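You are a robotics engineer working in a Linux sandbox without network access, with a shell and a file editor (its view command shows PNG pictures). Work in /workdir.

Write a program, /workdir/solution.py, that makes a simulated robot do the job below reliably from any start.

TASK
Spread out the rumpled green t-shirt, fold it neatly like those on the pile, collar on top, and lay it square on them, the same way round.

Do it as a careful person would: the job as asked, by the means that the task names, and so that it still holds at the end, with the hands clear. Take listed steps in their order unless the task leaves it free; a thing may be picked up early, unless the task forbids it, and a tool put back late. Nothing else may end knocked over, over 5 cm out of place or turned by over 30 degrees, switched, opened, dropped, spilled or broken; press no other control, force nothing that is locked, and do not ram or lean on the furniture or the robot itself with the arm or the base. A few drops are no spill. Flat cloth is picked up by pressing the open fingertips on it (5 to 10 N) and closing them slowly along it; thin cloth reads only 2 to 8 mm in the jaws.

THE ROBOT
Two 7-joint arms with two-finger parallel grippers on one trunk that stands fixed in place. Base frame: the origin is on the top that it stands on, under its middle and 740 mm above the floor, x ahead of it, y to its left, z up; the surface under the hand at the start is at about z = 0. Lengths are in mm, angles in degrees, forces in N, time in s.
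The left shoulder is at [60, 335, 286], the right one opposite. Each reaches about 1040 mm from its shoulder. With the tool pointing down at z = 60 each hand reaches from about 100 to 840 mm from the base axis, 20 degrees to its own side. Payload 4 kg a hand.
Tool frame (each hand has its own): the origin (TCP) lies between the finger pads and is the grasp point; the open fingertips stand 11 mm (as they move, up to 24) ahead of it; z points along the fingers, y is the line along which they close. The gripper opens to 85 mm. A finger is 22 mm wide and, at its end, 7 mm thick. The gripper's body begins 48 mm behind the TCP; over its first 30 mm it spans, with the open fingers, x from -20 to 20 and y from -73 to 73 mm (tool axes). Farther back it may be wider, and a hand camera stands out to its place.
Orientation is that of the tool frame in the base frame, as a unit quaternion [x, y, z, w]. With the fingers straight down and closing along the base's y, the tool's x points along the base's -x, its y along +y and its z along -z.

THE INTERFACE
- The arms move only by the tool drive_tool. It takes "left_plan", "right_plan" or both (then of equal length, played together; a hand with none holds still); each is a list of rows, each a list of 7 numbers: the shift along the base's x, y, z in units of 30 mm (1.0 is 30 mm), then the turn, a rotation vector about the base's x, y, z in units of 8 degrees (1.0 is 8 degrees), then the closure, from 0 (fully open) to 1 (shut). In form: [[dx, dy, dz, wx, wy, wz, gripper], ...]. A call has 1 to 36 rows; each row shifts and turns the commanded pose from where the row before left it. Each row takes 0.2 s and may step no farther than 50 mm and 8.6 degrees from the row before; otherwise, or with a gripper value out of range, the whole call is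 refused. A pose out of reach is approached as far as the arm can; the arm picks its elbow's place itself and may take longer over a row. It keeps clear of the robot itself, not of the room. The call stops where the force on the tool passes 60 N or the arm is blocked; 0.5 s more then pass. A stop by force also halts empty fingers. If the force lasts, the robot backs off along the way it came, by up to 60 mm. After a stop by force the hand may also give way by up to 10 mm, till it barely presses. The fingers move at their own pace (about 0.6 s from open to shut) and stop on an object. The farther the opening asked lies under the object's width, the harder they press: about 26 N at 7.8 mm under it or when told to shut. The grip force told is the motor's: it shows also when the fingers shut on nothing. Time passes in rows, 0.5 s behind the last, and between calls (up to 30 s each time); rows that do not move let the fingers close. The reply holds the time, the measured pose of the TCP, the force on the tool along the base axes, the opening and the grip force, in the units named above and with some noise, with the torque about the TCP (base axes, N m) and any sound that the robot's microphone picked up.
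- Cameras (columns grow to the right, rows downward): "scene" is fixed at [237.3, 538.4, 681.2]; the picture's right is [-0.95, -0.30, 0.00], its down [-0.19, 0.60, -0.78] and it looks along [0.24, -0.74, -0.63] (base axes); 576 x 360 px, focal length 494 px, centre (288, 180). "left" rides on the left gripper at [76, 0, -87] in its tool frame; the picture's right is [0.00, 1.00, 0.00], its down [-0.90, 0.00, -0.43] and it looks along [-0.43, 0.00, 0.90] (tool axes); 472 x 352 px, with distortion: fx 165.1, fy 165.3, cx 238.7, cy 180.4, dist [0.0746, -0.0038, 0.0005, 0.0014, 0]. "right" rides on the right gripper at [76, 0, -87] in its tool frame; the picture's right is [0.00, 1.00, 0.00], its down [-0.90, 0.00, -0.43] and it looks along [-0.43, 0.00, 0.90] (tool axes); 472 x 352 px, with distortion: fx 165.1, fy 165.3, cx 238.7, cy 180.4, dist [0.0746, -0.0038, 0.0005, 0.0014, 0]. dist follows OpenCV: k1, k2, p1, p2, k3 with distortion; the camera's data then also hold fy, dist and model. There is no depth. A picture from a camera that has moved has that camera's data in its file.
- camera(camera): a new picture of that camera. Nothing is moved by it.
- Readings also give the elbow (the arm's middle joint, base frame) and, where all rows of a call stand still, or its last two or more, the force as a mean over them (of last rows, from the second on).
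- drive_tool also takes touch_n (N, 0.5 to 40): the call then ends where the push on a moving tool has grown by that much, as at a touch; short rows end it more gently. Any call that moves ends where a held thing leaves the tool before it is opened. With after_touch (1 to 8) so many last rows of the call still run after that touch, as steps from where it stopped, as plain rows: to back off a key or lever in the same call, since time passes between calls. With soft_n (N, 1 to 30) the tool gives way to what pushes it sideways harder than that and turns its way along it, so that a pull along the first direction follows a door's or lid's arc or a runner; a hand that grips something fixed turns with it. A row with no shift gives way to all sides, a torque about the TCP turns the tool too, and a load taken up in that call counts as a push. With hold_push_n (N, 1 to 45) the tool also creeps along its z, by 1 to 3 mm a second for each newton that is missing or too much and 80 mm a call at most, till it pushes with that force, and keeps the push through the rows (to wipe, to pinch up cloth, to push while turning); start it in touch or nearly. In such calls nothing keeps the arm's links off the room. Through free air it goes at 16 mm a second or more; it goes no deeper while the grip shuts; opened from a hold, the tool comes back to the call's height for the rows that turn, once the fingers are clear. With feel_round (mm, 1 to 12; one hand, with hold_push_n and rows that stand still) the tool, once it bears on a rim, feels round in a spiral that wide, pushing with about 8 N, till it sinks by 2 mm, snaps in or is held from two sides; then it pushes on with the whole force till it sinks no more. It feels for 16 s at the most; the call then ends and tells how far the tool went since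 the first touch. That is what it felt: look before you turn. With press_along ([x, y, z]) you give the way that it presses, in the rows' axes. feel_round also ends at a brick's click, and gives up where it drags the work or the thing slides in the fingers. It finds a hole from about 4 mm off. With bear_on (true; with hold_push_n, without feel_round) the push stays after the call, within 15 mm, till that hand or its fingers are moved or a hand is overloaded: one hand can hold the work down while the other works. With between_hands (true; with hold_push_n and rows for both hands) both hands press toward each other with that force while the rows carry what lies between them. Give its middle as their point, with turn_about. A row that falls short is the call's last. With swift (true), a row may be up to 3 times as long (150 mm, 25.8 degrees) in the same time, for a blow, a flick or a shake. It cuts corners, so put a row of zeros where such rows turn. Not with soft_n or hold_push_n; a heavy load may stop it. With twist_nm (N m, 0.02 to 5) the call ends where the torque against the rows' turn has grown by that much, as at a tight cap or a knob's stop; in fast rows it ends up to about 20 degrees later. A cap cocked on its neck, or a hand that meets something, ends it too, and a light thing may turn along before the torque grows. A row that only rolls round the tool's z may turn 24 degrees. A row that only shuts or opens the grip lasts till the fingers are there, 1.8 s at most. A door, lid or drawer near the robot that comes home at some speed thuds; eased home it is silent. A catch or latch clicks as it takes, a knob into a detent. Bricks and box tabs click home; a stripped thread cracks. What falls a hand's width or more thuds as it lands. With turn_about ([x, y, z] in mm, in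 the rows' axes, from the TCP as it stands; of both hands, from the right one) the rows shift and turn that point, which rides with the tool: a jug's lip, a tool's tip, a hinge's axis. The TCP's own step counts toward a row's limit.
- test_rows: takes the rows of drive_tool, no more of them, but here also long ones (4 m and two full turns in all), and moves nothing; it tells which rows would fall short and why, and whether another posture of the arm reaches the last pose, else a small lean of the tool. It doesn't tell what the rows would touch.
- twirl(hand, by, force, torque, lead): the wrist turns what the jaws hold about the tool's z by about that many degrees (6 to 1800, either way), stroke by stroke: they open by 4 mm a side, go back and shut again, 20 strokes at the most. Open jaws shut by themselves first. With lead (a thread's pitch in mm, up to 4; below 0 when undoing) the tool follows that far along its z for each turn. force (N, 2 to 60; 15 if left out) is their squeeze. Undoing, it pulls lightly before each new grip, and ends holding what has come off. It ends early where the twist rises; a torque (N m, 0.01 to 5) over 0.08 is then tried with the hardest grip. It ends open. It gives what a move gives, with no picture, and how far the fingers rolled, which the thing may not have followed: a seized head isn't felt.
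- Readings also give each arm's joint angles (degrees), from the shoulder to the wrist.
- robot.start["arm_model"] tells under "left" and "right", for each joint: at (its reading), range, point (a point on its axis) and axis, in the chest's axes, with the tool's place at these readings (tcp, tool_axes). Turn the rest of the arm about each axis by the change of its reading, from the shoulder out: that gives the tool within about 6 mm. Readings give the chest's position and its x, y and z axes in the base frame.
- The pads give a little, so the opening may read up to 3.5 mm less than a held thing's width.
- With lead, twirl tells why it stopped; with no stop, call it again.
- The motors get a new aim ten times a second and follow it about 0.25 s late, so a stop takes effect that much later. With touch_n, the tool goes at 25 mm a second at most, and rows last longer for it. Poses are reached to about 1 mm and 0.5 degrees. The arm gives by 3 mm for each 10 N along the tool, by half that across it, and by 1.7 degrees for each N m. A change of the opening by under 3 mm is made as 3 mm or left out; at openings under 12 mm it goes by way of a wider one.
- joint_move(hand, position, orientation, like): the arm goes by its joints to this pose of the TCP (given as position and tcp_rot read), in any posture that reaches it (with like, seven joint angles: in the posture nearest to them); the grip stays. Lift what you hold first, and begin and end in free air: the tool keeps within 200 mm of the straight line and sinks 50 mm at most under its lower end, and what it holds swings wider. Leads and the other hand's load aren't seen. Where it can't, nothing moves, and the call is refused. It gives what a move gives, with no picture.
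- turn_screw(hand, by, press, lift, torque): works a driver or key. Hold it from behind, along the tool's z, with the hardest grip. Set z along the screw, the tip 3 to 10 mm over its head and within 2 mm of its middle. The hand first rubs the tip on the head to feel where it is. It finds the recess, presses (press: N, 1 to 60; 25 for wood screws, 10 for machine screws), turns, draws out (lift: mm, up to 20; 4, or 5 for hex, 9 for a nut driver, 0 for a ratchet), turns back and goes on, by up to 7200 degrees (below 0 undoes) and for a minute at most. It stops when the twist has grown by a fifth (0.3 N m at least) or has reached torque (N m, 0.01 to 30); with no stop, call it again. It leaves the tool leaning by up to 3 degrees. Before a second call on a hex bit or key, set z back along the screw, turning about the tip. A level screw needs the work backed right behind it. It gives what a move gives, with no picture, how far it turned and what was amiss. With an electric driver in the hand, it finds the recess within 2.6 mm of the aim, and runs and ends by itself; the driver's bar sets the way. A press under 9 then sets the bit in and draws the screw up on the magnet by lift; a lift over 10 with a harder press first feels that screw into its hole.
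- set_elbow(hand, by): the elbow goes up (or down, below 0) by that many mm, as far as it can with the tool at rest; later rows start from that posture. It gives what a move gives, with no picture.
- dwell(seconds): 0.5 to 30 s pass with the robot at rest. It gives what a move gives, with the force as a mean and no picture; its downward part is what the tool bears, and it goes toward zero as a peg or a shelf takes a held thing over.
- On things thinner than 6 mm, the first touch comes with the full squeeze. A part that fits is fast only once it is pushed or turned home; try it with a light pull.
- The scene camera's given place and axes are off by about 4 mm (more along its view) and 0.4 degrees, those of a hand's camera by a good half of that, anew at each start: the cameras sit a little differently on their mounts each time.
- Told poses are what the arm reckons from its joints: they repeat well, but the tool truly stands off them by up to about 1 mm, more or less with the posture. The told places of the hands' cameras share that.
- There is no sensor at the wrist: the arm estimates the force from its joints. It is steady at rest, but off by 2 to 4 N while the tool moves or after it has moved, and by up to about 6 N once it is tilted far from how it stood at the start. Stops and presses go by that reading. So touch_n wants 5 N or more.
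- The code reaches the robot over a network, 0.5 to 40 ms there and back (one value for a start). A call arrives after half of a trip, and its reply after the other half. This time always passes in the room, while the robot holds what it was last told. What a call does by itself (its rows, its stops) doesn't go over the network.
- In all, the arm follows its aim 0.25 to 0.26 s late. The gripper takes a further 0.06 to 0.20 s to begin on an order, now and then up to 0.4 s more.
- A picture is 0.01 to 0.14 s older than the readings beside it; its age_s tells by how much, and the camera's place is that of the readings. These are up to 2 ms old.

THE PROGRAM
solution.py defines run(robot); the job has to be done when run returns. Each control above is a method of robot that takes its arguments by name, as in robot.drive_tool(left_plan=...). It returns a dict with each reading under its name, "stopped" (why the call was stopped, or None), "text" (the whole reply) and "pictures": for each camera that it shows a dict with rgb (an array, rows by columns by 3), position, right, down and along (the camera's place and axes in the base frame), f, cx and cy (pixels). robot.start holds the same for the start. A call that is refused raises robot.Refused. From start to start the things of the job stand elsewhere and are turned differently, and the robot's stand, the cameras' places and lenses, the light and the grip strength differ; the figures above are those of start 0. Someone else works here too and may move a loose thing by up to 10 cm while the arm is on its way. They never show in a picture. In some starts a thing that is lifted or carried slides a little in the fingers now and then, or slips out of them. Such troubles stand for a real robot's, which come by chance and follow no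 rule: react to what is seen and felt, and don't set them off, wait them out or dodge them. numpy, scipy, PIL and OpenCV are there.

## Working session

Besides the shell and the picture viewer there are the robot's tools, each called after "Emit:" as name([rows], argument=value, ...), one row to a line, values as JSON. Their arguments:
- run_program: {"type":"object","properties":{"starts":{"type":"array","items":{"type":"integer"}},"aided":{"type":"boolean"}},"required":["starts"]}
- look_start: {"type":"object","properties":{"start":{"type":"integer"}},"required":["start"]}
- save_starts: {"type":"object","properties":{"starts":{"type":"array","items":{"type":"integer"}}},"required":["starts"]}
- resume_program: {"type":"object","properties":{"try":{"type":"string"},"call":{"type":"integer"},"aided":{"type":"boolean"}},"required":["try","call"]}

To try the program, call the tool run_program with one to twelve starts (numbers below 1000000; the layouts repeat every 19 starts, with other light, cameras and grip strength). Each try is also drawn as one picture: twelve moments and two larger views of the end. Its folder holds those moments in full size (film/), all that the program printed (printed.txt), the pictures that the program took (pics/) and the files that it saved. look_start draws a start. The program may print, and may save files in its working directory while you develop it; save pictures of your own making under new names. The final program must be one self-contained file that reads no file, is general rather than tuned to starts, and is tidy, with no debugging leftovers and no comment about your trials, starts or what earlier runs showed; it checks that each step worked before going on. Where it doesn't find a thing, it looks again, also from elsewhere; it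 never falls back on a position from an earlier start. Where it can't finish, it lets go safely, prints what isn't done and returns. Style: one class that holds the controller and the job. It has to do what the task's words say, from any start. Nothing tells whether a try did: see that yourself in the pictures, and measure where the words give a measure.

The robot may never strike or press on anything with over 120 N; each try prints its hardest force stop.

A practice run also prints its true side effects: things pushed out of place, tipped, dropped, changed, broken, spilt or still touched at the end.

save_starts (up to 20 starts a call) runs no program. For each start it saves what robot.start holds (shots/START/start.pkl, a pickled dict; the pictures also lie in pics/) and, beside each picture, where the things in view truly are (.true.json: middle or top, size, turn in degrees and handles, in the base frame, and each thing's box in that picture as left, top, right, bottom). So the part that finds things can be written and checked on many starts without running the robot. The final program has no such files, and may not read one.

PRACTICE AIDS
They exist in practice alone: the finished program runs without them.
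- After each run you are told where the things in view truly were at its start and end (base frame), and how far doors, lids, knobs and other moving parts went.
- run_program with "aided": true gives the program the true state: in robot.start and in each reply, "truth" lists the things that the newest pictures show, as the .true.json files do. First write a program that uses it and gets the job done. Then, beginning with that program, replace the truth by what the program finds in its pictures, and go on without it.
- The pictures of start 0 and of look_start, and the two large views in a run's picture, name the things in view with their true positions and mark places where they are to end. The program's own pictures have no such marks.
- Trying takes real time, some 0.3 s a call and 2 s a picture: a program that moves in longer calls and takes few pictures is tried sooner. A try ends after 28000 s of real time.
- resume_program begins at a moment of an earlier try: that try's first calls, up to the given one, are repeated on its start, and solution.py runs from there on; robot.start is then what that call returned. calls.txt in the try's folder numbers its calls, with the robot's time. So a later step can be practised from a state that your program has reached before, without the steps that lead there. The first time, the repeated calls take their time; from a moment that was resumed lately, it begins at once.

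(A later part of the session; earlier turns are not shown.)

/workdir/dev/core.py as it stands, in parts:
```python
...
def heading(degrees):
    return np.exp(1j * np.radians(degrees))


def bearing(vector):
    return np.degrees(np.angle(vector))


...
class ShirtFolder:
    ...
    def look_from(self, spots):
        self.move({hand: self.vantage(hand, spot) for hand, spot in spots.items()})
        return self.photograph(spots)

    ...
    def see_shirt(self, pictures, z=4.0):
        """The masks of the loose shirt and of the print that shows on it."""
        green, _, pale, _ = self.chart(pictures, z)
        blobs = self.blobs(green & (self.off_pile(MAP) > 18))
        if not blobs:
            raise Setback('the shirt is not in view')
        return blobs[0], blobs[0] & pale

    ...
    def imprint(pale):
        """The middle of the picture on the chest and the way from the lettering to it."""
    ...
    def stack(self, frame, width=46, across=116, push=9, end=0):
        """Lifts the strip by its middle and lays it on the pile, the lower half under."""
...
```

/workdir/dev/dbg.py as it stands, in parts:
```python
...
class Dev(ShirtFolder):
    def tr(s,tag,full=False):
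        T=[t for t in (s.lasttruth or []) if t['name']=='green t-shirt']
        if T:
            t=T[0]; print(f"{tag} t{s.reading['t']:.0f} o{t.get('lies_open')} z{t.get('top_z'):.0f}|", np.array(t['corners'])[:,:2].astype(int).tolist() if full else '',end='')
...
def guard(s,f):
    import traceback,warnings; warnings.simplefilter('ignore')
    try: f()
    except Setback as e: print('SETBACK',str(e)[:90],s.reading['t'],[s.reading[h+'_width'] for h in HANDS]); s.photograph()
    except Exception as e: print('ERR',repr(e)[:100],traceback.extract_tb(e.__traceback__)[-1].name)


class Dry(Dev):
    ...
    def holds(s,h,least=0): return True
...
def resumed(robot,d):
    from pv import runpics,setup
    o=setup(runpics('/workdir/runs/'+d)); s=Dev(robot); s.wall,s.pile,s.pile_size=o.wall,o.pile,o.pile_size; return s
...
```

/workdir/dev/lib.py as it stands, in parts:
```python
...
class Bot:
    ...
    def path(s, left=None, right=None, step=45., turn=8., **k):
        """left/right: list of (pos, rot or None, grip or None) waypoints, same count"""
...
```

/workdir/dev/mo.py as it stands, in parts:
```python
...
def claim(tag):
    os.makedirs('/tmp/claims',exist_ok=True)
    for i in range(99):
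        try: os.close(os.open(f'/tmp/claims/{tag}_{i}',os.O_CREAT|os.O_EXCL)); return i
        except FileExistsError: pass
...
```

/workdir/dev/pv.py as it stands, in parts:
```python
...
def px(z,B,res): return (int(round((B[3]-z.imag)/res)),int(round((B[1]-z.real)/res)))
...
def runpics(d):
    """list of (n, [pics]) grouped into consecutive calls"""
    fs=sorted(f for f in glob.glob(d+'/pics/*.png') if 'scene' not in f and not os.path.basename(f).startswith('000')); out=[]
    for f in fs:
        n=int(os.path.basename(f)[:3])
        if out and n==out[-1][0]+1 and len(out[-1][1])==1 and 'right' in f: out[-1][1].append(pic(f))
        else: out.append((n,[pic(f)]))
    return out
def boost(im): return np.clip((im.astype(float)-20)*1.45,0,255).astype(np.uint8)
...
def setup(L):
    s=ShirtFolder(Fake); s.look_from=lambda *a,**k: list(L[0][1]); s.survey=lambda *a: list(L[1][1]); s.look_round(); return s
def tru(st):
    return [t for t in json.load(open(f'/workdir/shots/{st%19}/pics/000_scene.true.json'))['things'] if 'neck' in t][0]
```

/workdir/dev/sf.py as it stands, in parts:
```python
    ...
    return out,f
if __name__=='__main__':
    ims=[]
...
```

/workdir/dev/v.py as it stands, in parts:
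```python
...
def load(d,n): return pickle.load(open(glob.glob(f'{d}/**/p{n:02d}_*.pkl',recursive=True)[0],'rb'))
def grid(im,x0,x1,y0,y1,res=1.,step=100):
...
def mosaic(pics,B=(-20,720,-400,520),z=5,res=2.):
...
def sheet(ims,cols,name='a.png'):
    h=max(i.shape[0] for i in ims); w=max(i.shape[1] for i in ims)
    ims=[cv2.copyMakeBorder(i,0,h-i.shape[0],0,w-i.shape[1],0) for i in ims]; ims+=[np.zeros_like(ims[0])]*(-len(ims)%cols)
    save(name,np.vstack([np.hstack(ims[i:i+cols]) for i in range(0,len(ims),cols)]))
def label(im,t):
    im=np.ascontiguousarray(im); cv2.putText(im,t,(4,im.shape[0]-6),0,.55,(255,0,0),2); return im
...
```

Emit:
run_program(starts=[0,1,2,3,4,5,6,7,9,12,16,18], aided=true)

```text
start 0: the program ran to its end; ended at 97 s after 52 calls; force stops 0; side effects: none; picture: runs/031_start0/film.png
truly, at the start (base frame, mm): green t-shirt middle [368.0, 57.0, 9.0], its own corners (two of the hem, then the upper outer ends) [[257.0, -39.0, 10.0], [419.0, -54.0, 38.0], [339.0, -225.0, 1.0], [268.0, 67.0, 7.0]], the middle of its top edge [598.0, 60.0, 2.0], 39% lying open; folded green t-shirt middle [345.0, -491.0, 29.0], turned -89.0 degrees; folded green t-shirt middle [363.0, -498.0, 9.0], turned -91.0 degrees
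truly, at the end (base frame, mm): green t-shirt middle [363.0, 1.0, 7.0], its own corners (two of the hem, then the upper outer ends) [[33.0, 204.0, 2.0], [82.0, -230.0, 2.0], [532.0, -333.0, 1.0], [523.0, 329.0, 2.0]], the middle of its top edge [422.0, -16.0, 2.0], 72% lying open
v 11  p 7.5 8.2 st272>468  lay t45 o0.82 z38| f694+9j 0 p 6.5 slv t68 o0.89 z38| f700+25j -1 p 7.5 7.5 st600>631  lay2 t97 o0.72 z31| SETBACK the print does not show 96.9 [85.3, 85.3]

start 1: the program ran to its end; ended at 159 s after 74 calls; force stops 0; side effects: none; picture: runs/031_start1/film.png
truly, at the start (base frame, mm): green t-shirt middle [357.0, -19.0, 9.0], its own corners (two of the hem, then the upper outer ends) [[294.0, -151.0, 10.0], [449.0, -99.0, 38.0], [445.0, -288.0, 1.0], [262.0, -50.0, 7.0]], the middle of its top edge [566.0, 78.0, 2.0], 39% lying open; folded green t-shirt middle [395.0, -491.0, 29.0], turned -89.0 degrees; folded green t-shirt middle [413.0, -498.0, 9.0], turned -91.0 degrees
truly, at the end (base frame, mm): green t-shirt middle [378.0, -485.0, 45.0], its own corners (two of the hem, then the upper outer ends) [[477.0, -392.0, 43.0], [483.0, -633.0, 29.0], [507.0, -614.0, 43.0], [484.0, -381.0, 49.0]], the middle of its top edge [585.0, -475.0, 42.0], 38% lying open; folded green t-shirt middle [413.0, -498.0, 9.0], turned -91.0 degrees
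truly, parts that move: plant carton left wall turns from 90 (shut) to 0 (open) degrees: 2 at the start, 2 to 2 on the way, 2 at the end; plant carton left bottom flap turns from 90 (shut) to 0 (open) degrees: 0 at the start, 0 to 0 on the way, 0 at the end; plant carton left top flap turns from 90 (shut) to 0 (open) degrees: 0 at the start, 0 to 0 on the way, 0 at the end
v 3  p 7.6 7.6 st273>466  lay t50 o0.82 z33| f752-2j -1 p 2.8 slv t67 o0.9 z28| f762+12j -3 p 7.6 7.2 st568>606  [r other arm; short by 15.0 3.0 ) L t93 o0.73 z37| f750+4j -2 p 7.2 2.4 st557>596  R t121 o0.57 z35| f737+6j -1 p 7.2 7.6end t159 o0.38 z72| [[539, -333], [207, -334], [218, -633], [499, -708]]

start 2: the program ran to its end; ended at 162 s after 74 calls; force stops 0; side effects: none; picture: runs/031_start2/film.png
truly, at the start (base frame, mm): green t-shirt middle [388.0, 4.0, 9.0], its own corners (two of the hem, then the upper outer ends) [[342.0, -135.0, 10.0], [489.0, -65.0, 38.0], [507.0, -253.0, 1.0], [298.0, -38.0, 7.0]], the middle of its top edge [585.0, 124.0, 2.0], 39% lying open; folded green t-shirt middle [395.0, -491.0, 29.0], turned -89.0 degrees; folded green t-shirt middle [413.0, -498.0, 9.0], turned -91.0 degrees
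truly, at the end (base frame, mm): green t-shirt middle [376.0, -498.0, 45.0], its own corners (two of the hem, then the upper outer ends) [[488.0, -401.0, 44.0], [464.0, -644.0, 2.0], [518.0, -623.0, 42.0], [481.0, -436.0, 51.0]], the middle of its top edge [563.0, -477.0, 41.0], 36% lying open; folded green t-shirt middle [413.0, -498.0, 9.0], turned -91.0 degrees
truly, parts that move: plant carton left wall turns from 90 (shut) to 0 (open) degrees: 2 at the start, 2 to 2 on the way, 2 at the end; plant carton left bottom flap turns from 90 (shut) to 0 (open) degrees: 0 at the start, 0 to 0 on the way, 0 at the end; plant carton left top flap turns from 90 (shut) to 0 (open) degrees: 0 at the start, 0 to 0 on the way, 0 at the end
v 0  p 3.2 6.7 st283>464  lay t49 o0.84 z35| f739-3j -1 p 2.4 slv t69 o0.92 z32| f746+2j -3 p 6.7 6.4 st553>589  L t97 o0.73 z37| f751+14j -2 p 6.7 2.9 st557>596  R t127 o0.55 z36| f740+2j -2 p 6.7 5.6end t162 o0.36 z79| [[513, -310], [209, -351], [219, -649], [518, -697]]

start 3: the program ran to its end; ended at 146 s after 67 calls; force stops 0; side effects: none; picture: runs/031_start3/film.png
truly, at the start (base frame, mm): green t-shirt middle [306.0, -22.0, 9.0], its own corners (two of the hem, then the upper outer ends) [[229.0, -146.0, 10.0], [388.0, -112.0, 38.0], [363.0, -299.0, 1.0], [209.0, -42.0, 7.0]], the middle of its top edge [525.0, 50.0, 2.0], 39% lying open; folded green t-shirt middle [345.0, -541.0, 29.0], turned -89.0 degrees; folded green t-shirt middle [363.0, -548.0, 9.0], turned -91.0 degrees
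truly, at the end (base frame, mm): green t-shirt middle [330.0, -525.0, 42.0], its own corners (two of the hem, then the upper outer ends) [[413.0, -384.0, 9.0], [427.0, -674.0, 42.0], [480.0, -674.0, 40.0], [413.0, -380.0, 36.0]], the middle of its top edge [533.0, -493.0, 43.0], 41% lying open
truly, parts that move: plant carton left wall turns from 90 (shut) to 0 (open) degrees: 2 at the start, 2 to 2 on the way, 2 at the end; plant carton left bottom flap turns from 90 (shut) to 0 (open) degrees: 0 at the start, 0 to 0 on the way, 0 at the end; plant carton left top flap turns from 90 (shut) to 0 (open) degrees: 0 at the start, 0 to 0 on the way, 0 at the end
v 1  p 2.7 3.2 st270>461  lay t46 o0.77 z41| f685-14j -2 p 3.2 slv t63 o0.85 z40| f688-2j -2 p 1.9 4.3 st494>532  L t87 o0.7 z47| f676+27j 2 p 3.5 2.7 st482>521  R t109 o0.56 z42| f674-0j -2 p 2.4 7.3end t146 o0.41 z71| [[431, -300], [149, -391], [172, -684], [473, -735]]

start 4: the program ran to its end; ended at 115 s after 56 calls; force stops 0; side effects: none; picture: runs/031_start4/film.png
truly, at the start (base frame, mm): green t-shirt middle [353.0, 100.0, 9.0], its own corners (two of the hem, then the upper outer ends) [[284.0, -29.0, 10.0], [441.0, 16.0, 38.0], [427.0, -173.0, 1.0], [257.0, 73.0, 7.0]], the middle of its top edge [567.0, 186.0, 2.0], 39% lying open; folded green t-shirt middle [395.0, -391.0, 29.0], turned -89.0 degrees; folded green t-shirt middle [413.0, -398.0, 9.0], turned -91.0 degrees
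truly, at the end (base frame, mm): green t-shirt middle [379.0, 18.0, 9.0], its own corners (two of the hem, then the upper outer ends) [[49.0, 231.0, 2.0], [91.0, -206.0, 2.0], [536.0, -284.0, 40.0], [481.0, 303.0, 20.0]], the middle of its top edge [417.0, -4.0, 2.0], 70% lying open
v 9  RS8 p 7.6 7.6 st281>464  lay t54 o0.83 z38| f752+49j -1 p 3.2 slv t82 o0.89 z29| f783+106j -2 p 8.1 8.1 st582>613  lay2 t115 o0.7 z62| SETBACK the print does not show 115.2 [85.1, 84.9]

start 5: the program ran to its end; ended at 177 s after 83 calls; force stops 0; side effects: none; picture: runs/031_start5/film.png
truly, at the start (base frame, mm): green t-shirt middle [390.0, -33.0, 9.0], its own corners (two of the hem, then the upper outer ends) [[303.0, -150.0, 10.0], [465.0, -130.0, 38.0], [423.0, -314.0, 1.0], [291.0, -45.0, 7.0]], the middle of its top edge [615.0, 19.0, 2.0], 39% lying open; folded green t-shirt middle [395.0, -541.0, 29.0], turned -89.0 degrees; folded green t-shirt middle [413.0, -548.0, 9.0], turned -91.0 degrees
truly, at the end (base frame, mm): green t-shirt middle [363.0, -532.0, 49.0], its own corners (two of the hem, then the upper outer ends) [[446.0, -410.0, 48.0], [463.0, -707.0, 3.0], [471.0, -598.0, 47.0], [477.0, -450.0, 41.0]], the middle of its top edge [559.0, -540.0, 41.0], 35% lying open
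truly, parts that move: plant carton left wall turns from 90 (shut) to 0 (open) degrees: 2 at the start, 2 to 2 on the way, 2 at the end; plant carton left bottom flap turns from 90 (shut) to 0 (open) degrees: 0 at the start, 0 to 0 on the way, 0 at the end; plant carton left top flap turns from 90 (shut) to 0 (open) degrees: 0 at the start, 0 to 0 on the way, 0 at the end
v 6  p 6.8 5.2 st275>463  lay t46 o0.86 z32| f736+8j 3 p 7.6 slv t70 o0.91 z31| f737+13j 2 e-59 wipe t86 o0.92 z29| f758+27j 2 p 7.6 7.6 st565>604  L t117 o0.74 z29| f744+22j 3 p 8.0 7.6 st551>588  R t147 o0.57 z28| f744+20j 3 p 7.6 8.0end t177 o0.35 z76| [[538, -386], [194, -381], [211, -694], [540, -685]]

start 6: the program ran to its end; ended at 101 s after 54 calls; force stops 0; side effects: none; picture: runs/031_start6/film.png
truly, at the start (base frame, mm): green t-shirt middle [377.0, 4.0, 9.0], its own corners (two of the hem, then the upper outer ends) [[340.0, -137.0, 10.0], [483.0, -58.0, 38.0], [513.0, -244.0, 1.0], [290.0, -44.0, 7.0]], the middle of its top edge [566.0, 137.0, 2.0], 39% lying open
truly, at the end (base frame, mm): green t-shirt middle [397.0, 1.0, 7.0], its own corners (two of the hem, then the upper outer ends) [[71.0, 219.0, 11.0], [91.0, -241.0, 2.0], [489.0, -308.0, 7.0], [521.0, 319.0, 27.0]], the middle of its top edge [459.0, 20.0, 2.0], 74% lying open
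v 10  p 7.1 7.6 st273>464  lay t49 o0.83 z37| f733-11j -1 p 6.0 slv t70 o0.89 z26| f748+0j -4 p 4.4 5.5 st537>567  lay2 t101 o0.74 z33| SETBACK the print does not show 100.9 [85.1, 85.1]

start 7: the program ran to its end; ended at 171 s after 86 calls; force stops 0; side effects: none; picture: runs/031_start7/film.png
truly, at the start (base frame, mm): green t-shirt middle [379.0, 38.0, 9.0], its own corners (two of the hem, then the upper outer ends) [[282.0, -72.0, 10.0], [445.0, -65.0, 38.0], [388.0, -245.0, 1.0], [279.0, 34.0, 7.0]], the middle of its top edge [607.0, 72.0, 2.0], 39% lying open; folded green t-shirt middle [395.0, -491.0, 29.0], turned -89.0 degrees; folded green t-shirt middle [413.0, -498.0, 9.0], turned -91.0 degrees
truly, at the end (base frame, mm): green t-shirt middle [368.0, -490.0, 48.0], its own corners (two of the hem, then the upper outer ends) [[476.0, -370.0, 51.0], [464.0, -692.0, 10.0], [469.0, -538.0, 44.0], [479.0, -416.0, 57.0]], the middle of its top edge [565.0, -502.0, 41.0], 36% lying open
truly, parts that move: plant carton left wall turns from 90 (shut) to 0 (open) degrees: 2 at the start, 2 to 2 on the way, 2 at the end; plant carton left bottom flap turns from 90 (shut) to 0 (open) degrees: 0 at the start, 0 to 0 on the way, 0 at the end; plant carton left top flap turns from 90 (shut) to 0 (open) degrees: 0 at the start, 0 to 0 on the way, 0 at the end
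v 4  p 5.9 6.4 st284>466  lay t46 o0.86 z36| f749+26j 1 p 4.8 slv t70 o0.92 z28| f754+40j 0 e-68 wipe t84 o0.94 z32| f754+40j 0 p 2.9 5.5 st562>599  [r other arm; short by 4.0 1.0 ) [r other arm; short by 24.0 4.0 ) L t112 o0.76 z38| f747+70j 5 p 3.5 3.5 st552>590  R t136 o0.57 z38| f747+48j 4 p 7.3 8.4end t171 o0.36 z77| [[529, -337], [210, -336], [211, -646], [528, -663]]

start 9: the program ran to its end; ended at 147 s after 58 calls; force stops 0; side effects: show tee is still touched; picture: runs/031_start9/film.png
truly, at the start (base frame, mm): green t-shirt middle [406.0, 117.0, 9.0], its own corners (two of the hem, then the upper outer ends) [[323.0, -4.0, 10.0], [484.0, 23.0, 38.0], [450.0, -163.0, 1.0], [307.0, 101.0, 7.0]], the middle of its top edge [628.0, 178.0, 2.0], 39% lying open; folded green t-shirt middle [395.0, -391.0, 29.0], turned -89.0 degrees
truly, at the end (base frame, mm): green t-shirt middle [407.0, 40.0, 8.0], its own corners (two of the hem, then the upper outer ends) [[58.0, 229.0, 2.0], [90.0, -203.0, 2.0], [561.0, -260.0, 25.0], [559.0, 390.0, 7.0]], the middle of its top edge [503.0, 46.0, 2.0], 76% lying open
v 8  RS8 p 3.1 8.1 st282>465  [rjoint 6  29.0 8.0 ) [rjoint 6  26.0 7.0 ) [rjoint 6  9.0 3.0 ) lay t58 o0.83 z28| f748+57j 1 p 3.1 slv t76 o0.9 z26| f758+71j -1 p 3.9 7.5 st521>551  lay2 t110 o0.78 z46| f741+41j 0 p 0.0 7.3 p 0.0 p 0.0SETBACK the fingers get no cloth 147.0 [58.5, 7.3]

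start 12: the program ran to its end; ended at 175 s after 81 calls; force stops 1, the hardest at 68 N; side effects: none; picture: runs/031_start12/film.png
truly, at the start (base frame, mm): green t-shirt middle [434.0, 36.0, 9.0], its own corners (two of the hem, then the upper outer ends) [[335.0, -73.0, 10.0], [499.0, -68.0, 38.0], [440.0, -248.0, 1.0], [335.0, 33.0, 7.0]], the middle of its top edge [663.0, 67.0, 2.0], 39% lying open; folded green t-shirt middle [395.0, -491.0, 29.0], turned -89.0 degrees; folded green t-shirt middle [413.0, -498.0, 9.0], turned -91.0 degrees
truly, at the end (base frame, mm): green t-shirt middle [367.0, -499.0, 45.0], its own corners (two of the hem, then the upper outer ends) [[477.0, -331.0, 1.0], [451.0, -664.0, 2.0], [512.0, -594.0, 40.0], [443.0, -420.0, 45.0]], the middle of its top edge [553.0, -480.0, 41.0], 37% lying open; folded green t-shirt middle [395.0, -491.0, 29.0], turned -89.0 degrees; folded green t-shirt middle [413.0, -498.0, 9.0], turned -91.0 degrees
truly, parts that move: plant carton left wall turns from 90 (shut) to 0 (open) degrees: 2 at the start, 2 to 2 on the way, 2 at the end; plant carton left bottom flap turns from 90 (shut) to 0 (open) degrees: 0 at the start, 0 to 0 on the way, 0 at the end; plant carton left top flap turns from 90 (shut) to 0 (open) degrees: 0 at the start, 0 to 0 on the way, 0 at the end
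v 5  p 5.5 3.1 st269>464  lay t45 o0.87 z42| f746-3j -2 p 6.0 slv t68 o0.95 z30| f750-0j -4 e-19 wipe t82 o0.95 z30| f750-1j -4 p 4.3 5.3 st556>593  [r other arm; short by 12.0 2.0 ) L t112 o0.75 z34| f759+40j -0 p 5.5 3.1 st566>603  R t140 o0.58 z31| f745+2j -3 p 7.7 7.9end t175 o0.37 z71| [[504, -312], [204, -341], [213, -647], [509, -696]]

start 16: the program ran to its end; ended at 80 s after 46 calls; force stops 0; side effects: none; picture: runs/031_start16/film.png
truly, at the start (base frame, mm): green t-shirt middle [395.0, 64.0, 9.0], its own corners (two of the hem, then the upper outer ends) [[312.0, -57.0, 10.0], [473.0, -30.0, 38.0], [439.0, -216.0, 1.0], [296.0, 48.0, 7.0]], the middle of its top edge [617.0, 126.0, 2.0], 39% lying open; folded green t-shirt middle [345.0, -441.0, 29.0], turned -89.0 degrees; folded green t-shirt middle [363.0, -448.0, 9.0], turned -91.0 degrees
truly, at the end (base frame, mm): green t-shirt middle [408.0, 54.0, 4.0], its own corners (two of the hem, then the upper outer ends) [[60.0, 272.0, 2.0], [72.0, -170.0, 5.0], [557.0, -274.0, 1.0], [503.0, 340.0, 19.0]], the middle of its top edge [698.0, 59.0, 2.0], 88% lying open; folded green t-shirt middle [345.0, -441.0, 29.0], turned -89.0 degrees; folded green t-shirt middle [363.0, -448.0, 9.0], turned -91.0 degrees
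v 7  p 6.0 8.0 st272>464  lay t47 o0.8 z40| f701+22j 2 p 5.3 slv t69 o0.87 z29| f719+49j -1 e-62[]
SETBACK stopped in row 3 (left hand): the arm was blocked (hand on something outside); the command 80.0 [59.2, 85.2]

start 18: the program ran to its end; ended at 115 s after 55 calls; force stops 0; side effects: show tee is still touched; picture: runs/031_start18/film.png
truly, at the start (base frame, mm): green t-shirt middle [426.0, -6.0, 9.0], its own corners (two of the hem, then the upper outer ends) [[315.0, -102.0, 10.0], [477.0, -117.0, 38.0], [397.0, -288.0, 1.0], [326.0, 4.0, 7.0]], the middle of its top edge [656.0, -3.0, 2.0], 39% lying open; folded green t-shirt middle [395.0, -541.0, 29.0], turned -89.0 degrees; folded green t-shirt middle [413.0, -548.0, 9.0], turned -91.0 degrees
truly, at the end (base frame, mm): green t-shirt middle [448.0, 32.0, 9.0], its own corners (two of the hem, then the upper outer ends) [[78.0, 135.0, 2.0], [108.0, -183.0, 3.0], [628.0, -258.0, 1.0], [541.0, 110.0, 1.0]], the middle of its top edge [749.0, 87.0, 2.0], 71% lying open
v 2  p 8.2 7.1 st284>466  lay t45 o0.82 z36| f757+26j 0 p 6.1 slv t76 o0.9 z24| f770+58j -0 p 0.0 7.5 p 0.0 p 2.0 st577>615  [l other arm; short by 10.0 1.0 ) [r other arm; short by 15.0 2.0 )['left hand : row 1 (row 1: the arm would meet the other arm; short by 32.0 mm and 5.0 degrees)', 'right hand : row 1 (row 1: the arm would meet the other arm; short by 30.0 mm and 4.0 degrees)']
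SETBACK stopped in row 1 (left hand): the arm was blocked (hand on something outside); the command 115.2 [2.0, 4.1]
```

```bash
cd /workdir/dev; python -c "
from pv import *
ims=[]
B=(-10,770,-380,420);res=2.55
for st in (1,2,3,5,7,12):
    L=runpics(f'/workdir/runs/031_start{st}')
    sel=[2,3,4,5] if st in (1,2,3) else [3,4,5,6]
    for i in sel: ims.append(label(grid(boost(mosaic(L[i][1],B,z=5,res=res)),*B,res,200),f's{st} #{i}'))
    p=[q for l in L[-2:] for q in l[1]][-1]; y=p['position'][1]-76; Bb=(160,620,y-235,y+235); r=1.5
    im=boost(mosaic([p],Bb,z=48,res=r)); ims.append(label(cv2.resize(im,ims[-1].shape[1::-1]),'end'))
sheet(ims,5)
"
```

```text
(no output)
```

View /workdir/dev/a.png

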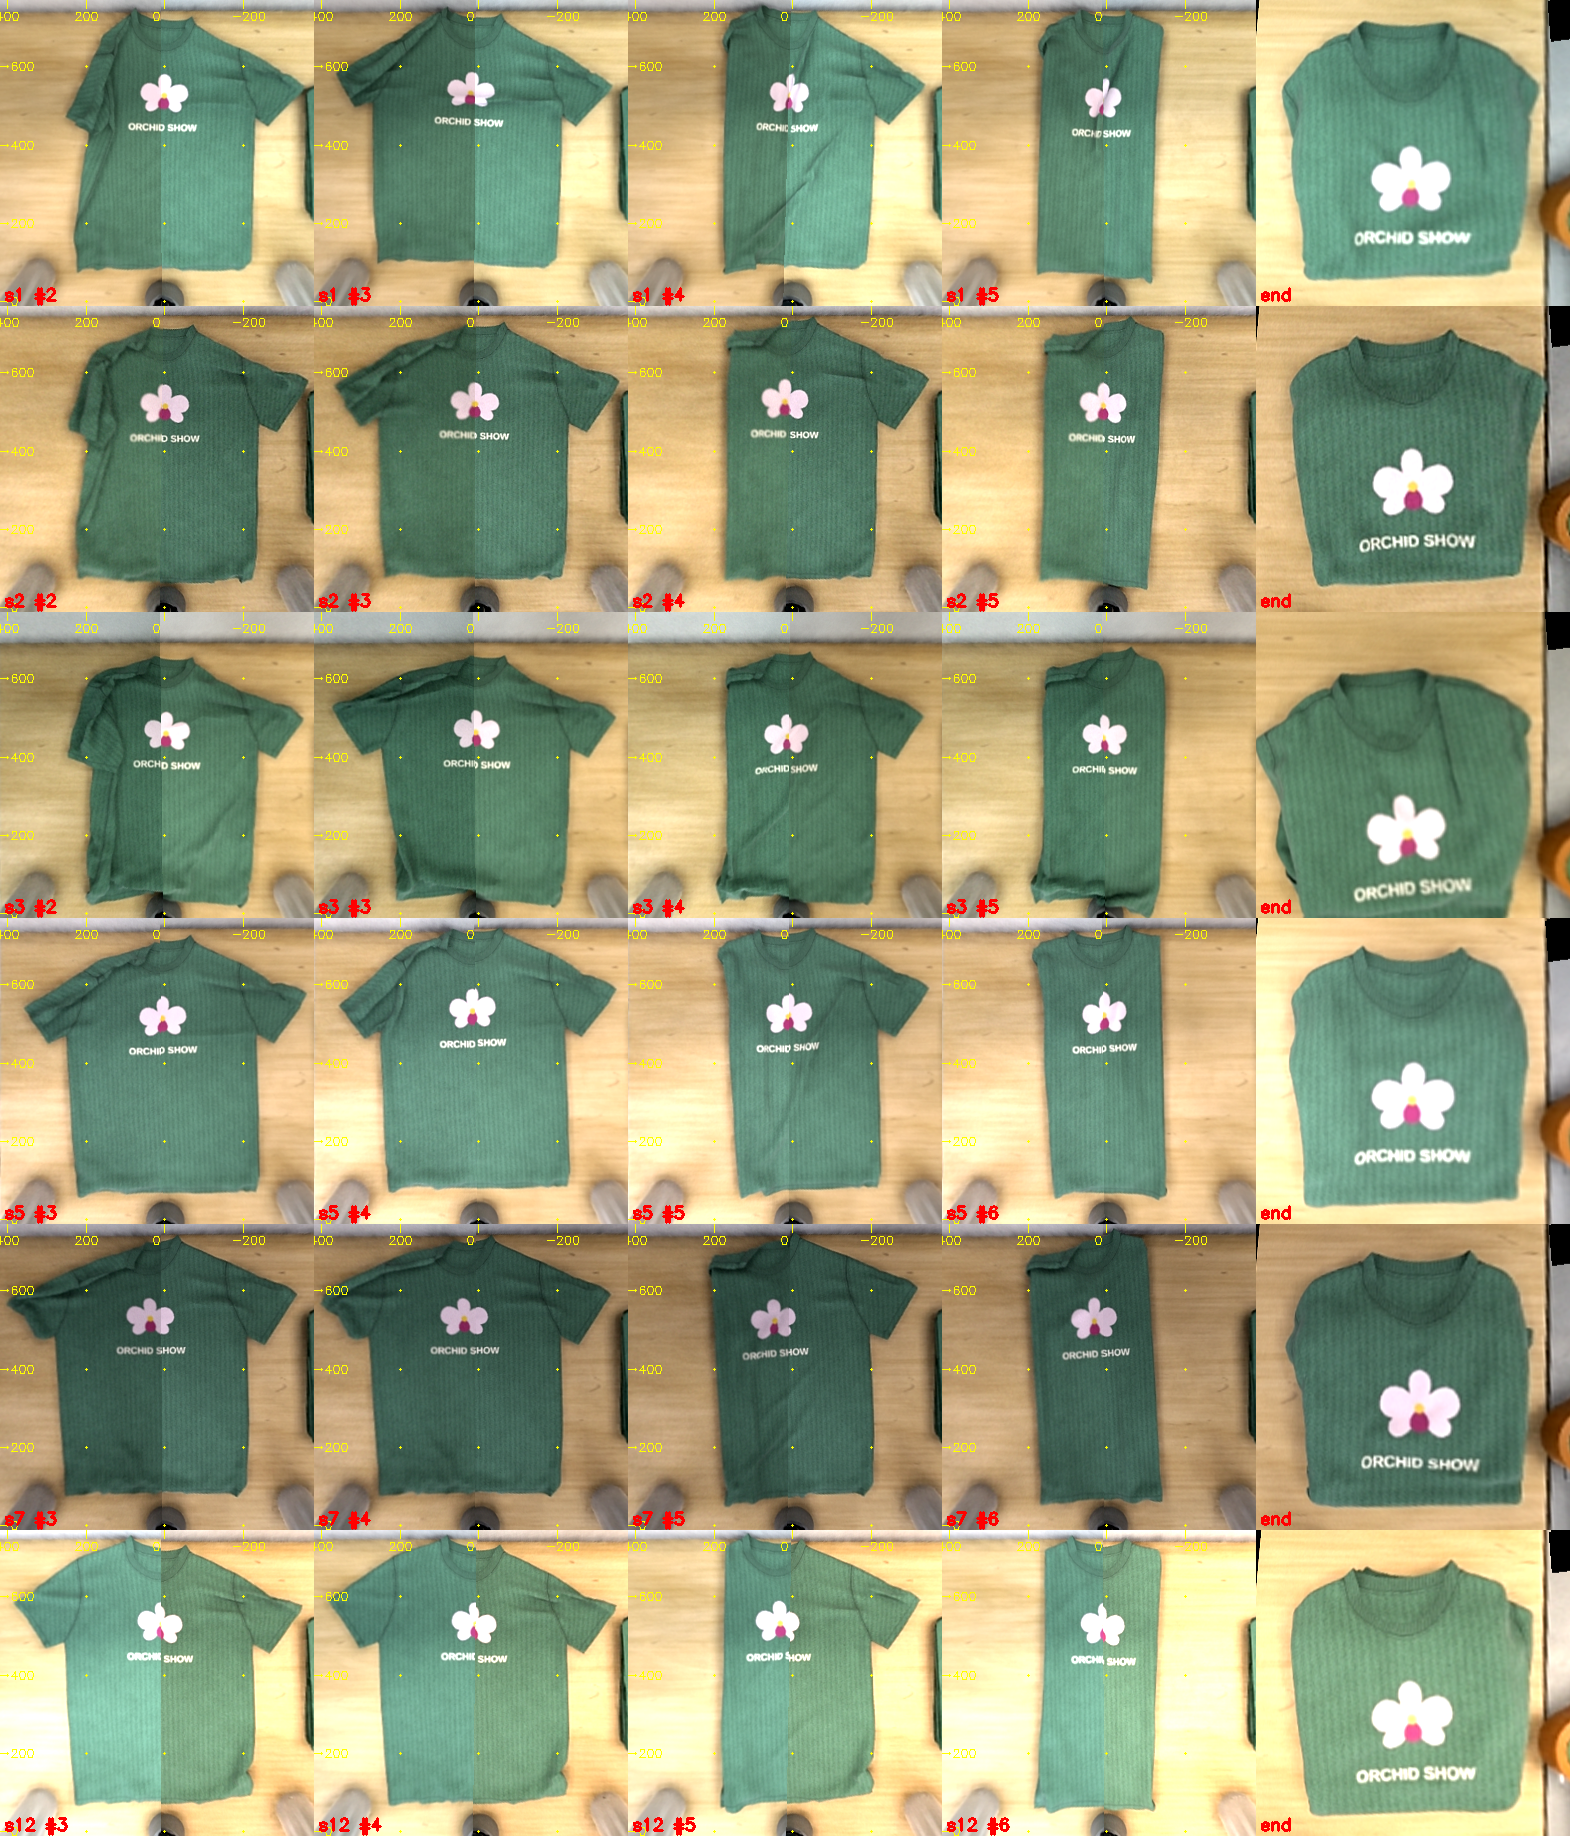

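```bash
cd /workdir; cp dev/core.py dev/core_031.py; cp solution.py dev/exp_j.py
tail -22 runs/031_start2/calls.txt | tr '\n' ';'; cd dev; python -c "
from pv import *
L=runpics('/workdir/runs/031_start2'); s=setup(L); m,p=s.see_shirt(L[5][1]); c,a=s.imprint(p); print(L[5][0],c+221*a,bearing(a))"
```

```text
53 103.8 s drive_tool;54 105.6 s drive_tool;55 113.5 s drive_tool;56 116.3 s drive_tool;57 117.8 s drive_tool;58 121.1 s drive_tool;59 123.2 s drive_tool;60 126.9 s drive_tool;61 126.9 s camera;62 126.9 s camera;63 127.2 s test_rows;64 129.9 s drive_tool;65 131.6 s drive_tool;66 139.8 s drive_tool;67 146.9 s drive_tool;68 148.7 s drive_tool;69 153.3 s drive_tool;70 156.1 s drive_tool;71 160.1 s drive_tool;72 160.1 s camera;73 162.4 s drive_tool;74 162.4 s camera;78 (739.9846147137632+1.733050564032176j) -2.3278364920013312
```

```bash
cat > /workdir/solution.py <<'E'
import sys; sys.path.insert(0,'/workdir/dev')
from dbg import *
def run(robot):
    s=resumed(robot,'031_start2'); f=(740+2j,heading(-2.3))
    def snap():
        r=robot.camera(camera='scene'); robot.camera(camera='left'); r=robot.camera(camera='right')
        T=[t for t in r['truth'] if t['name']=='green t-shirt']
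        if T: print(np.array(T[0]['own_corners']).astype(int).tolist(),s.reading['left_position'],s.reading['right_position'])
    mv=s.move
    def move(*way,step=45):
        if s.holds('left') and len(way)>=3 and s.aim['left'][6]==0 and np.isnan(list(way[0].values())[0][6]):
            for w in way:
                if w: mv(w,step=step); snap()
        else: mv(*way,step=step)
    s.move=move
    def job():
        snap(); s.stack(f,width=55); s.look_from({'left':400+300j}); s.look_from({'right':complex(425,s.pile[0].imag)}); s.tr('end',True)
    guard(s,job)
E
```

```text
(no output)
```

Emit:
resume_program(try="031_start2", call=62, aided=true)

```text
start 2: the program ran to its end; ended at 163 s after 40 calls; force stops 0; side effects: none; picture: runs/032_start2/film.png
truly, at the start (base frame, mm): green t-shirt middle [388.0, 4.0, 9.0], its own corners (two of the hem, then the upper outer ends) [[342.0, -135.0, 10.0], [489.0, -65.0, 38.0], [507.0, -253.0, 1.0], [298.0, -38.0, 7.0]], the middle of its top edge [585.0, 124.0, 2.0], 39% lying open; folded green t-shirt middle [395.0, -491.0, 29.0], turned -89.0 degrees; folded green t-shirt middle [413.0, -498.0, 9.0], turned -91.0 degrees
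truly, at the end (base frame, mm): green t-shirt middle [370.0, -494.0, 49.0], its own corners (two of the hem, then the upper outer ends) [[486.0, -413.0, 51.0], [488.0, -603.0, 55.0], [482.0, -546.0, 52.0], [460.0, -457.0, 44.0]], the middle of its top edge [559.0, -485.0, 41.0], 34% lying open; folded green t-shirt middle [395.0, -491.0, 29.0], turned -89.0 degrees; folded green t-shirt middle [413.0, -498.0, 9.0], turned -91.0 degrees
truly, parts that move: plant carton left wall turns from 90 (shut) to 0 (open) degrees: 2 at the start, 2 to 2 on the way, 2 at the end; plant carton left top flap turns from 90 (shut) to 0 (open) degrees: 0 at the start, 0 to 0 on the way, 0 at the end
[[79, 88, 2], [68, -20, 2], [620, 44, 7], [585, -14, 1]] [425.7, 200.2, 431.1] [426.8, -179.2, 430.6]
 p 7.2 7.7[[203, 72, 2], [202, -38, 2], [601, 43, 7], [566, -15, 1]] [437.7, 137.3, 118.0] [443.9, -109.2, 117.8]
[[545, 107, 2], [568, -66, 2], [606, -7, 18], [595, 59, 24]] [577.8, 131.1, 307.8] [583.7, -114.8, 308.1]
[[573, 120, 140], [596, -57, 140], [605, -7, 161], [588, 55, 172]] [586.2, 139.8, 453.9] [592.3, -106.4, 453.9]
[[577, -427, 153], [592, -602, 137], [606, -548, 153], [586, -465, 189]] [588.7, -365.6, 456.1] [592.2, -612.6, 455.0]
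[[569, -428, 118], [577, -595, 106], [595, -544, 123], [575, -465, 154]] [576.2, -367.8, 423.5] [581.6, -613.7, 424.6]
[[500, -416, 47], [508, -594, 47], [507, -543, 41], [473, -454, 44]] [391.8, -371.3, 242.7] [397.2, -617.4, 243.0]
[[486, -413, 51], [487, -603, 55], [481, -546, 52], [460, -457, 45]] [217.8, -375.6, 77.2] [221.7, -620.9, 76.1]
end t163 o0.34 z79| [[523, -325], [212, -347], [209, -647], [522, -674]]
```

```bash
cd /workdir/dev; ls ../runs/032_start2/pics/*.png | xargs -n1 basename | tr '\n' ' '; python - <<'E'
from pv import *
d='/workdir/runs/032_start2/pics/'
sc=sorted(glob.glob(d+'*scene.png'))[-8:]; rt=sorted(glob.glob(d+'*right.png')); lf=sorted(glob.glob(d+'*left.png'))
R=lambda f:cv2.resize(boost(cv2.imread(f)[...,::-1]),(576,360))
ims=[label(R(f),f[-13:]) for f in sc[2:8]]+[label(R(f),f[-13:]) for f in [lf[-5],rt[-5],rt[-1]]]
sheet(ims,3)
E
```

```text
080_right.png 081_scene.png 082_left.png 083_right.png 090_scene.png 091_left.png 092_right.png 094_scene.png 095_left.png 096_right.png 098_scene.png 099_left.png 100_right.png 102_scene.png 103_left.png 104_right.png 106_scene.png 107_left.png 108_right.png 110_scene.png 111_left.png 112_right.png 114_scene.png 115_left.png 116_right.png 119_left.png 122_right.png 
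```

View /workdir/dev/a.png

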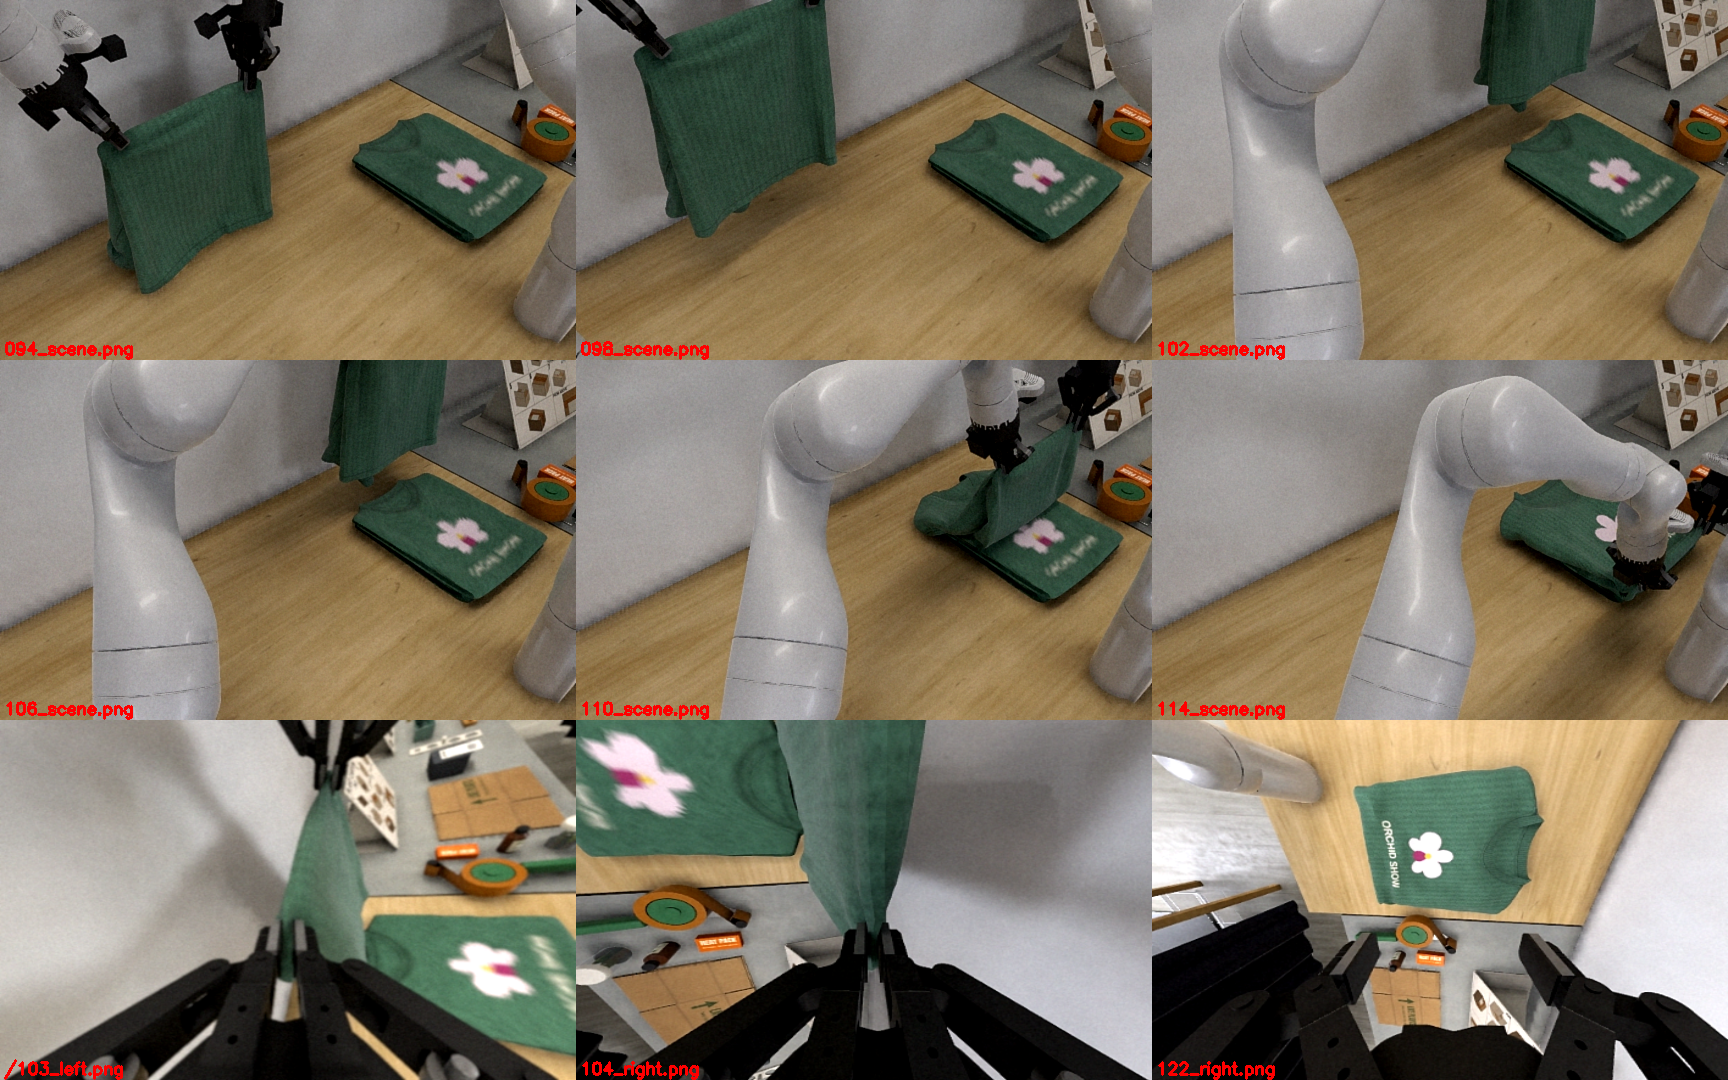

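```bash
cat > /workdir/solution.py <<'E'
import sys; sys.path.insert(0,'/workdir/dev')
from dbg import *
def run(robot):
    s=resumed(robot,'031_start2'); f=(740+2j,heading(-2.3)); v=claim('k')
    kw=[dict(width=70,across=116),dict(width=55,across=85),dict(width=70,across=85,push=14)][v]; print(kw)
    def job():
        s.stack(f,**kw); s.look_from({'right':complex(425,s.pile[0].imag)}); s.tr('end',True)
    guard(s,job)
E
```

```text
(no output)
```

Emit:
resume_program(try="031_start2", call=62, aided=true)

```text
start 2: the program ran to its end; ended at 163 s after 11 calls; force stops 0; side effects: none; picture: runs/033_start2/film.png
truly, at the start (base frame, mm): green t-shirt middle [388.0, 4.0, 9.0], its own corners (two of the hem, then the upper outer ends) [[342.0, -135.0, 10.0], [489.0, -65.0, 38.0], [507.0, -253.0, 1.0], [298.0, -38.0, 7.0]], the middle of its top edge [585.0, 124.0, 2.0], 39% lying open; folded green t-shirt middle [395.0, -491.0, 29.0], turned -89.0 degrees; folded green t-shirt middle [413.0, -498.0, 9.0], turned -91.0 degrees
truly, at the end (base frame, mm): green t-shirt middle [362.0, -488.0, 50.0], its own corners (two of the hem, then the upper outer ends) [[473.0, -401.0, 49.0], [482.0, -599.0, 55.0], [492.0, -553.0, 52.0], [445.0, -453.0, 45.0]], the middle of its top edge [551.0, -466.0, 41.0], 34% lying open; folded green t-shirt middle [395.0, -491.0, 29.0], turned -89.0 degrees; folded green t-shirt middle [413.0, -498.0, 9.0], turned -91.0 degrees; green tape gun middle [257.0, -771.0, 29.0], turned 2.0 degrees
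truly, parts that move: plant carton left wall turns from 90 (shut) to 0 (open) degrees: 2 at the start, 2 to 2 on the way, 2 at the end; plant carton left bottom flap turns from 90 (shut) to 0 (open) degrees: 0 at the start, 0 to 0 on the way, 0 at the end; plant carton left top flap turns from 90 (shut) to 0 (open) degrees: 0 at the start, 0 to 0 on the way, 0 at the end
{'width': 70, 'across': 116}
 p 8.8 6.1end t163 o0.34 z75| [[507, -321], [195, -347], [206, -647], [519, -662]]
```

Emit:
resume_program(try="031_start2", call=62, aided=true)

```text
start 2: the program ran to its end; ended at 156 s after 11 calls; force stops 0; side effects: none; picture: runs/034_start2/film.png
truly, at the start (base frame, mm): green t-shirt middle [388.0, 4.0, 9.0], its own corners (two of the hem, then the upper outer ends) [[342.0, -135.0, 10.0], [489.0, -65.0, 38.0], [507.0, -253.0, 1.0], [298.0, -38.0, 7.0]], the middle of its top edge [585.0, 124.0, 2.0], 39% lying open; folded green t-shirt middle [395.0, -491.0, 29.0], turned -89.0 degrees; folded green t-shirt middle [413.0, -498.0, 9.0], turned -91.0 degrees
truly, at the end (base frame, mm): green t-shirt middle [368.0, -495.0, 51.0], its own corners (two of the hem, then the upper outer ends) [[485.0, -437.0, 50.0], [476.0, -589.0, 57.0], [473.0, -535.0, 45.0], [466.0, -458.0, 44.0]], the middle of its top edge [550.0, -493.0, 41.0], 32% lying open; folded green t-shirt middle [395.0, -491.0, 29.0], turned -89.0 degrees; folded green t-shirt middle [413.0, -498.0, 9.0], turned -91.0 degrees; green tape gun middle [257.0, -771.0, 29.0], turned 2.0 degrees
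{'width': 55, 'across': 85}
 p 4.5 6.7end t156 o0.32 z77| [[524, -334], [211, -347], [207, -645], [524, -654]]
```

Emit:
resume_program(try="031_start2", call=62, aided=true)

```text
start 2: the program ran to its end; ended at 162 s after 10 calls; force stops 0; side effects: none; picture: runs/035_start2/film.png
truly, at the start (base frame, mm): green t-shirt middle [388.0, 4.0, 9.0], its own corners (two of the hem, then the upper outer ends) [[342.0, -135.0, 10.0], [489.0, -65.0, 38.0], [507.0, -253.0, 1.0], [298.0, -38.0, 7.0]], the middle of its top edge [585.0, 124.0, 2.0], 39% lying open; folded green t-shirt middle [395.0, -491.0, 29.0], turned -89.0 degrees; folded green t-shirt middle [413.0, -498.0, 9.0], turned -91.0 degrees
truly, at the end (base frame, mm): green t-shirt middle [364.0, -495.0, 50.0], its own corners (two of the hem, then the upper outer ends) [[476.0, -432.0, 44.0], [484.0, -588.0, 56.0], [477.0, -532.0, 45.0], [468.0, -464.0, 50.0]], the middle of its top edge [551.0, -483.0, 41.0], 32% lying open; folded green t-shirt middle [395.0, -491.0, 29.0], turned -89.0 degrees; folded green t-shirt middle [413.0, -498.0, 9.0], turned -91.0 degrees; green tape gun middle [257.0, -771.0, 29.0], turned 2.0 degrees
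{'width': 70, 'across': 85, 'push': 14}
 p 7.7 6.7end t162 o0.32 z81| [[511, -334], [207, -353], [208, -649], [514, -657]]
```

```bash
cd /workdir/dev; cat > fin.py <<'E'
from pv import *
import sys
def endpic(d):
    L=runpics(d); return [q for l in L[-2:] for q in l[1]][-1]
def endview(d,r=1.15,z=48):
    p=endpic(d); st=int(d.split('start')[1]); T=[t for t in json.load(open(f'/workdir/shots/{st%19}/pics/000_scene.true.json'))['things'] if t['name'].startswith('folded') and t['centre'][2]>20]
    x,y=T[0]['centre'][:2] if T else (395,p['position'][1]-76); B=(x-220,x+220,y-200,y+200); im=boost(mosaic([p],B,z=z,res=r))
    cv2.polylines(im,[np.array([px(complex(x,y)+heading(1)*q,B,r) for q in (186+143j,186-143j,-186-143j,-186+143j)])],True,(255,0,0),1); return im
if __name__=='__main__':
    ds=[d for a in sys.argv[1:] for d in sorted(glob.glob(f'/workdir/runs/{a}*'),key=lambda d:int(d.split('start')[1]))]
    sheet([label(endview(d),d.split('/')[-1].replace('_start',' s')) for d in ds],min(len(ds),5))
E
python fin.py 032 033 034 035 031_start5
```

```text
(no output)
```

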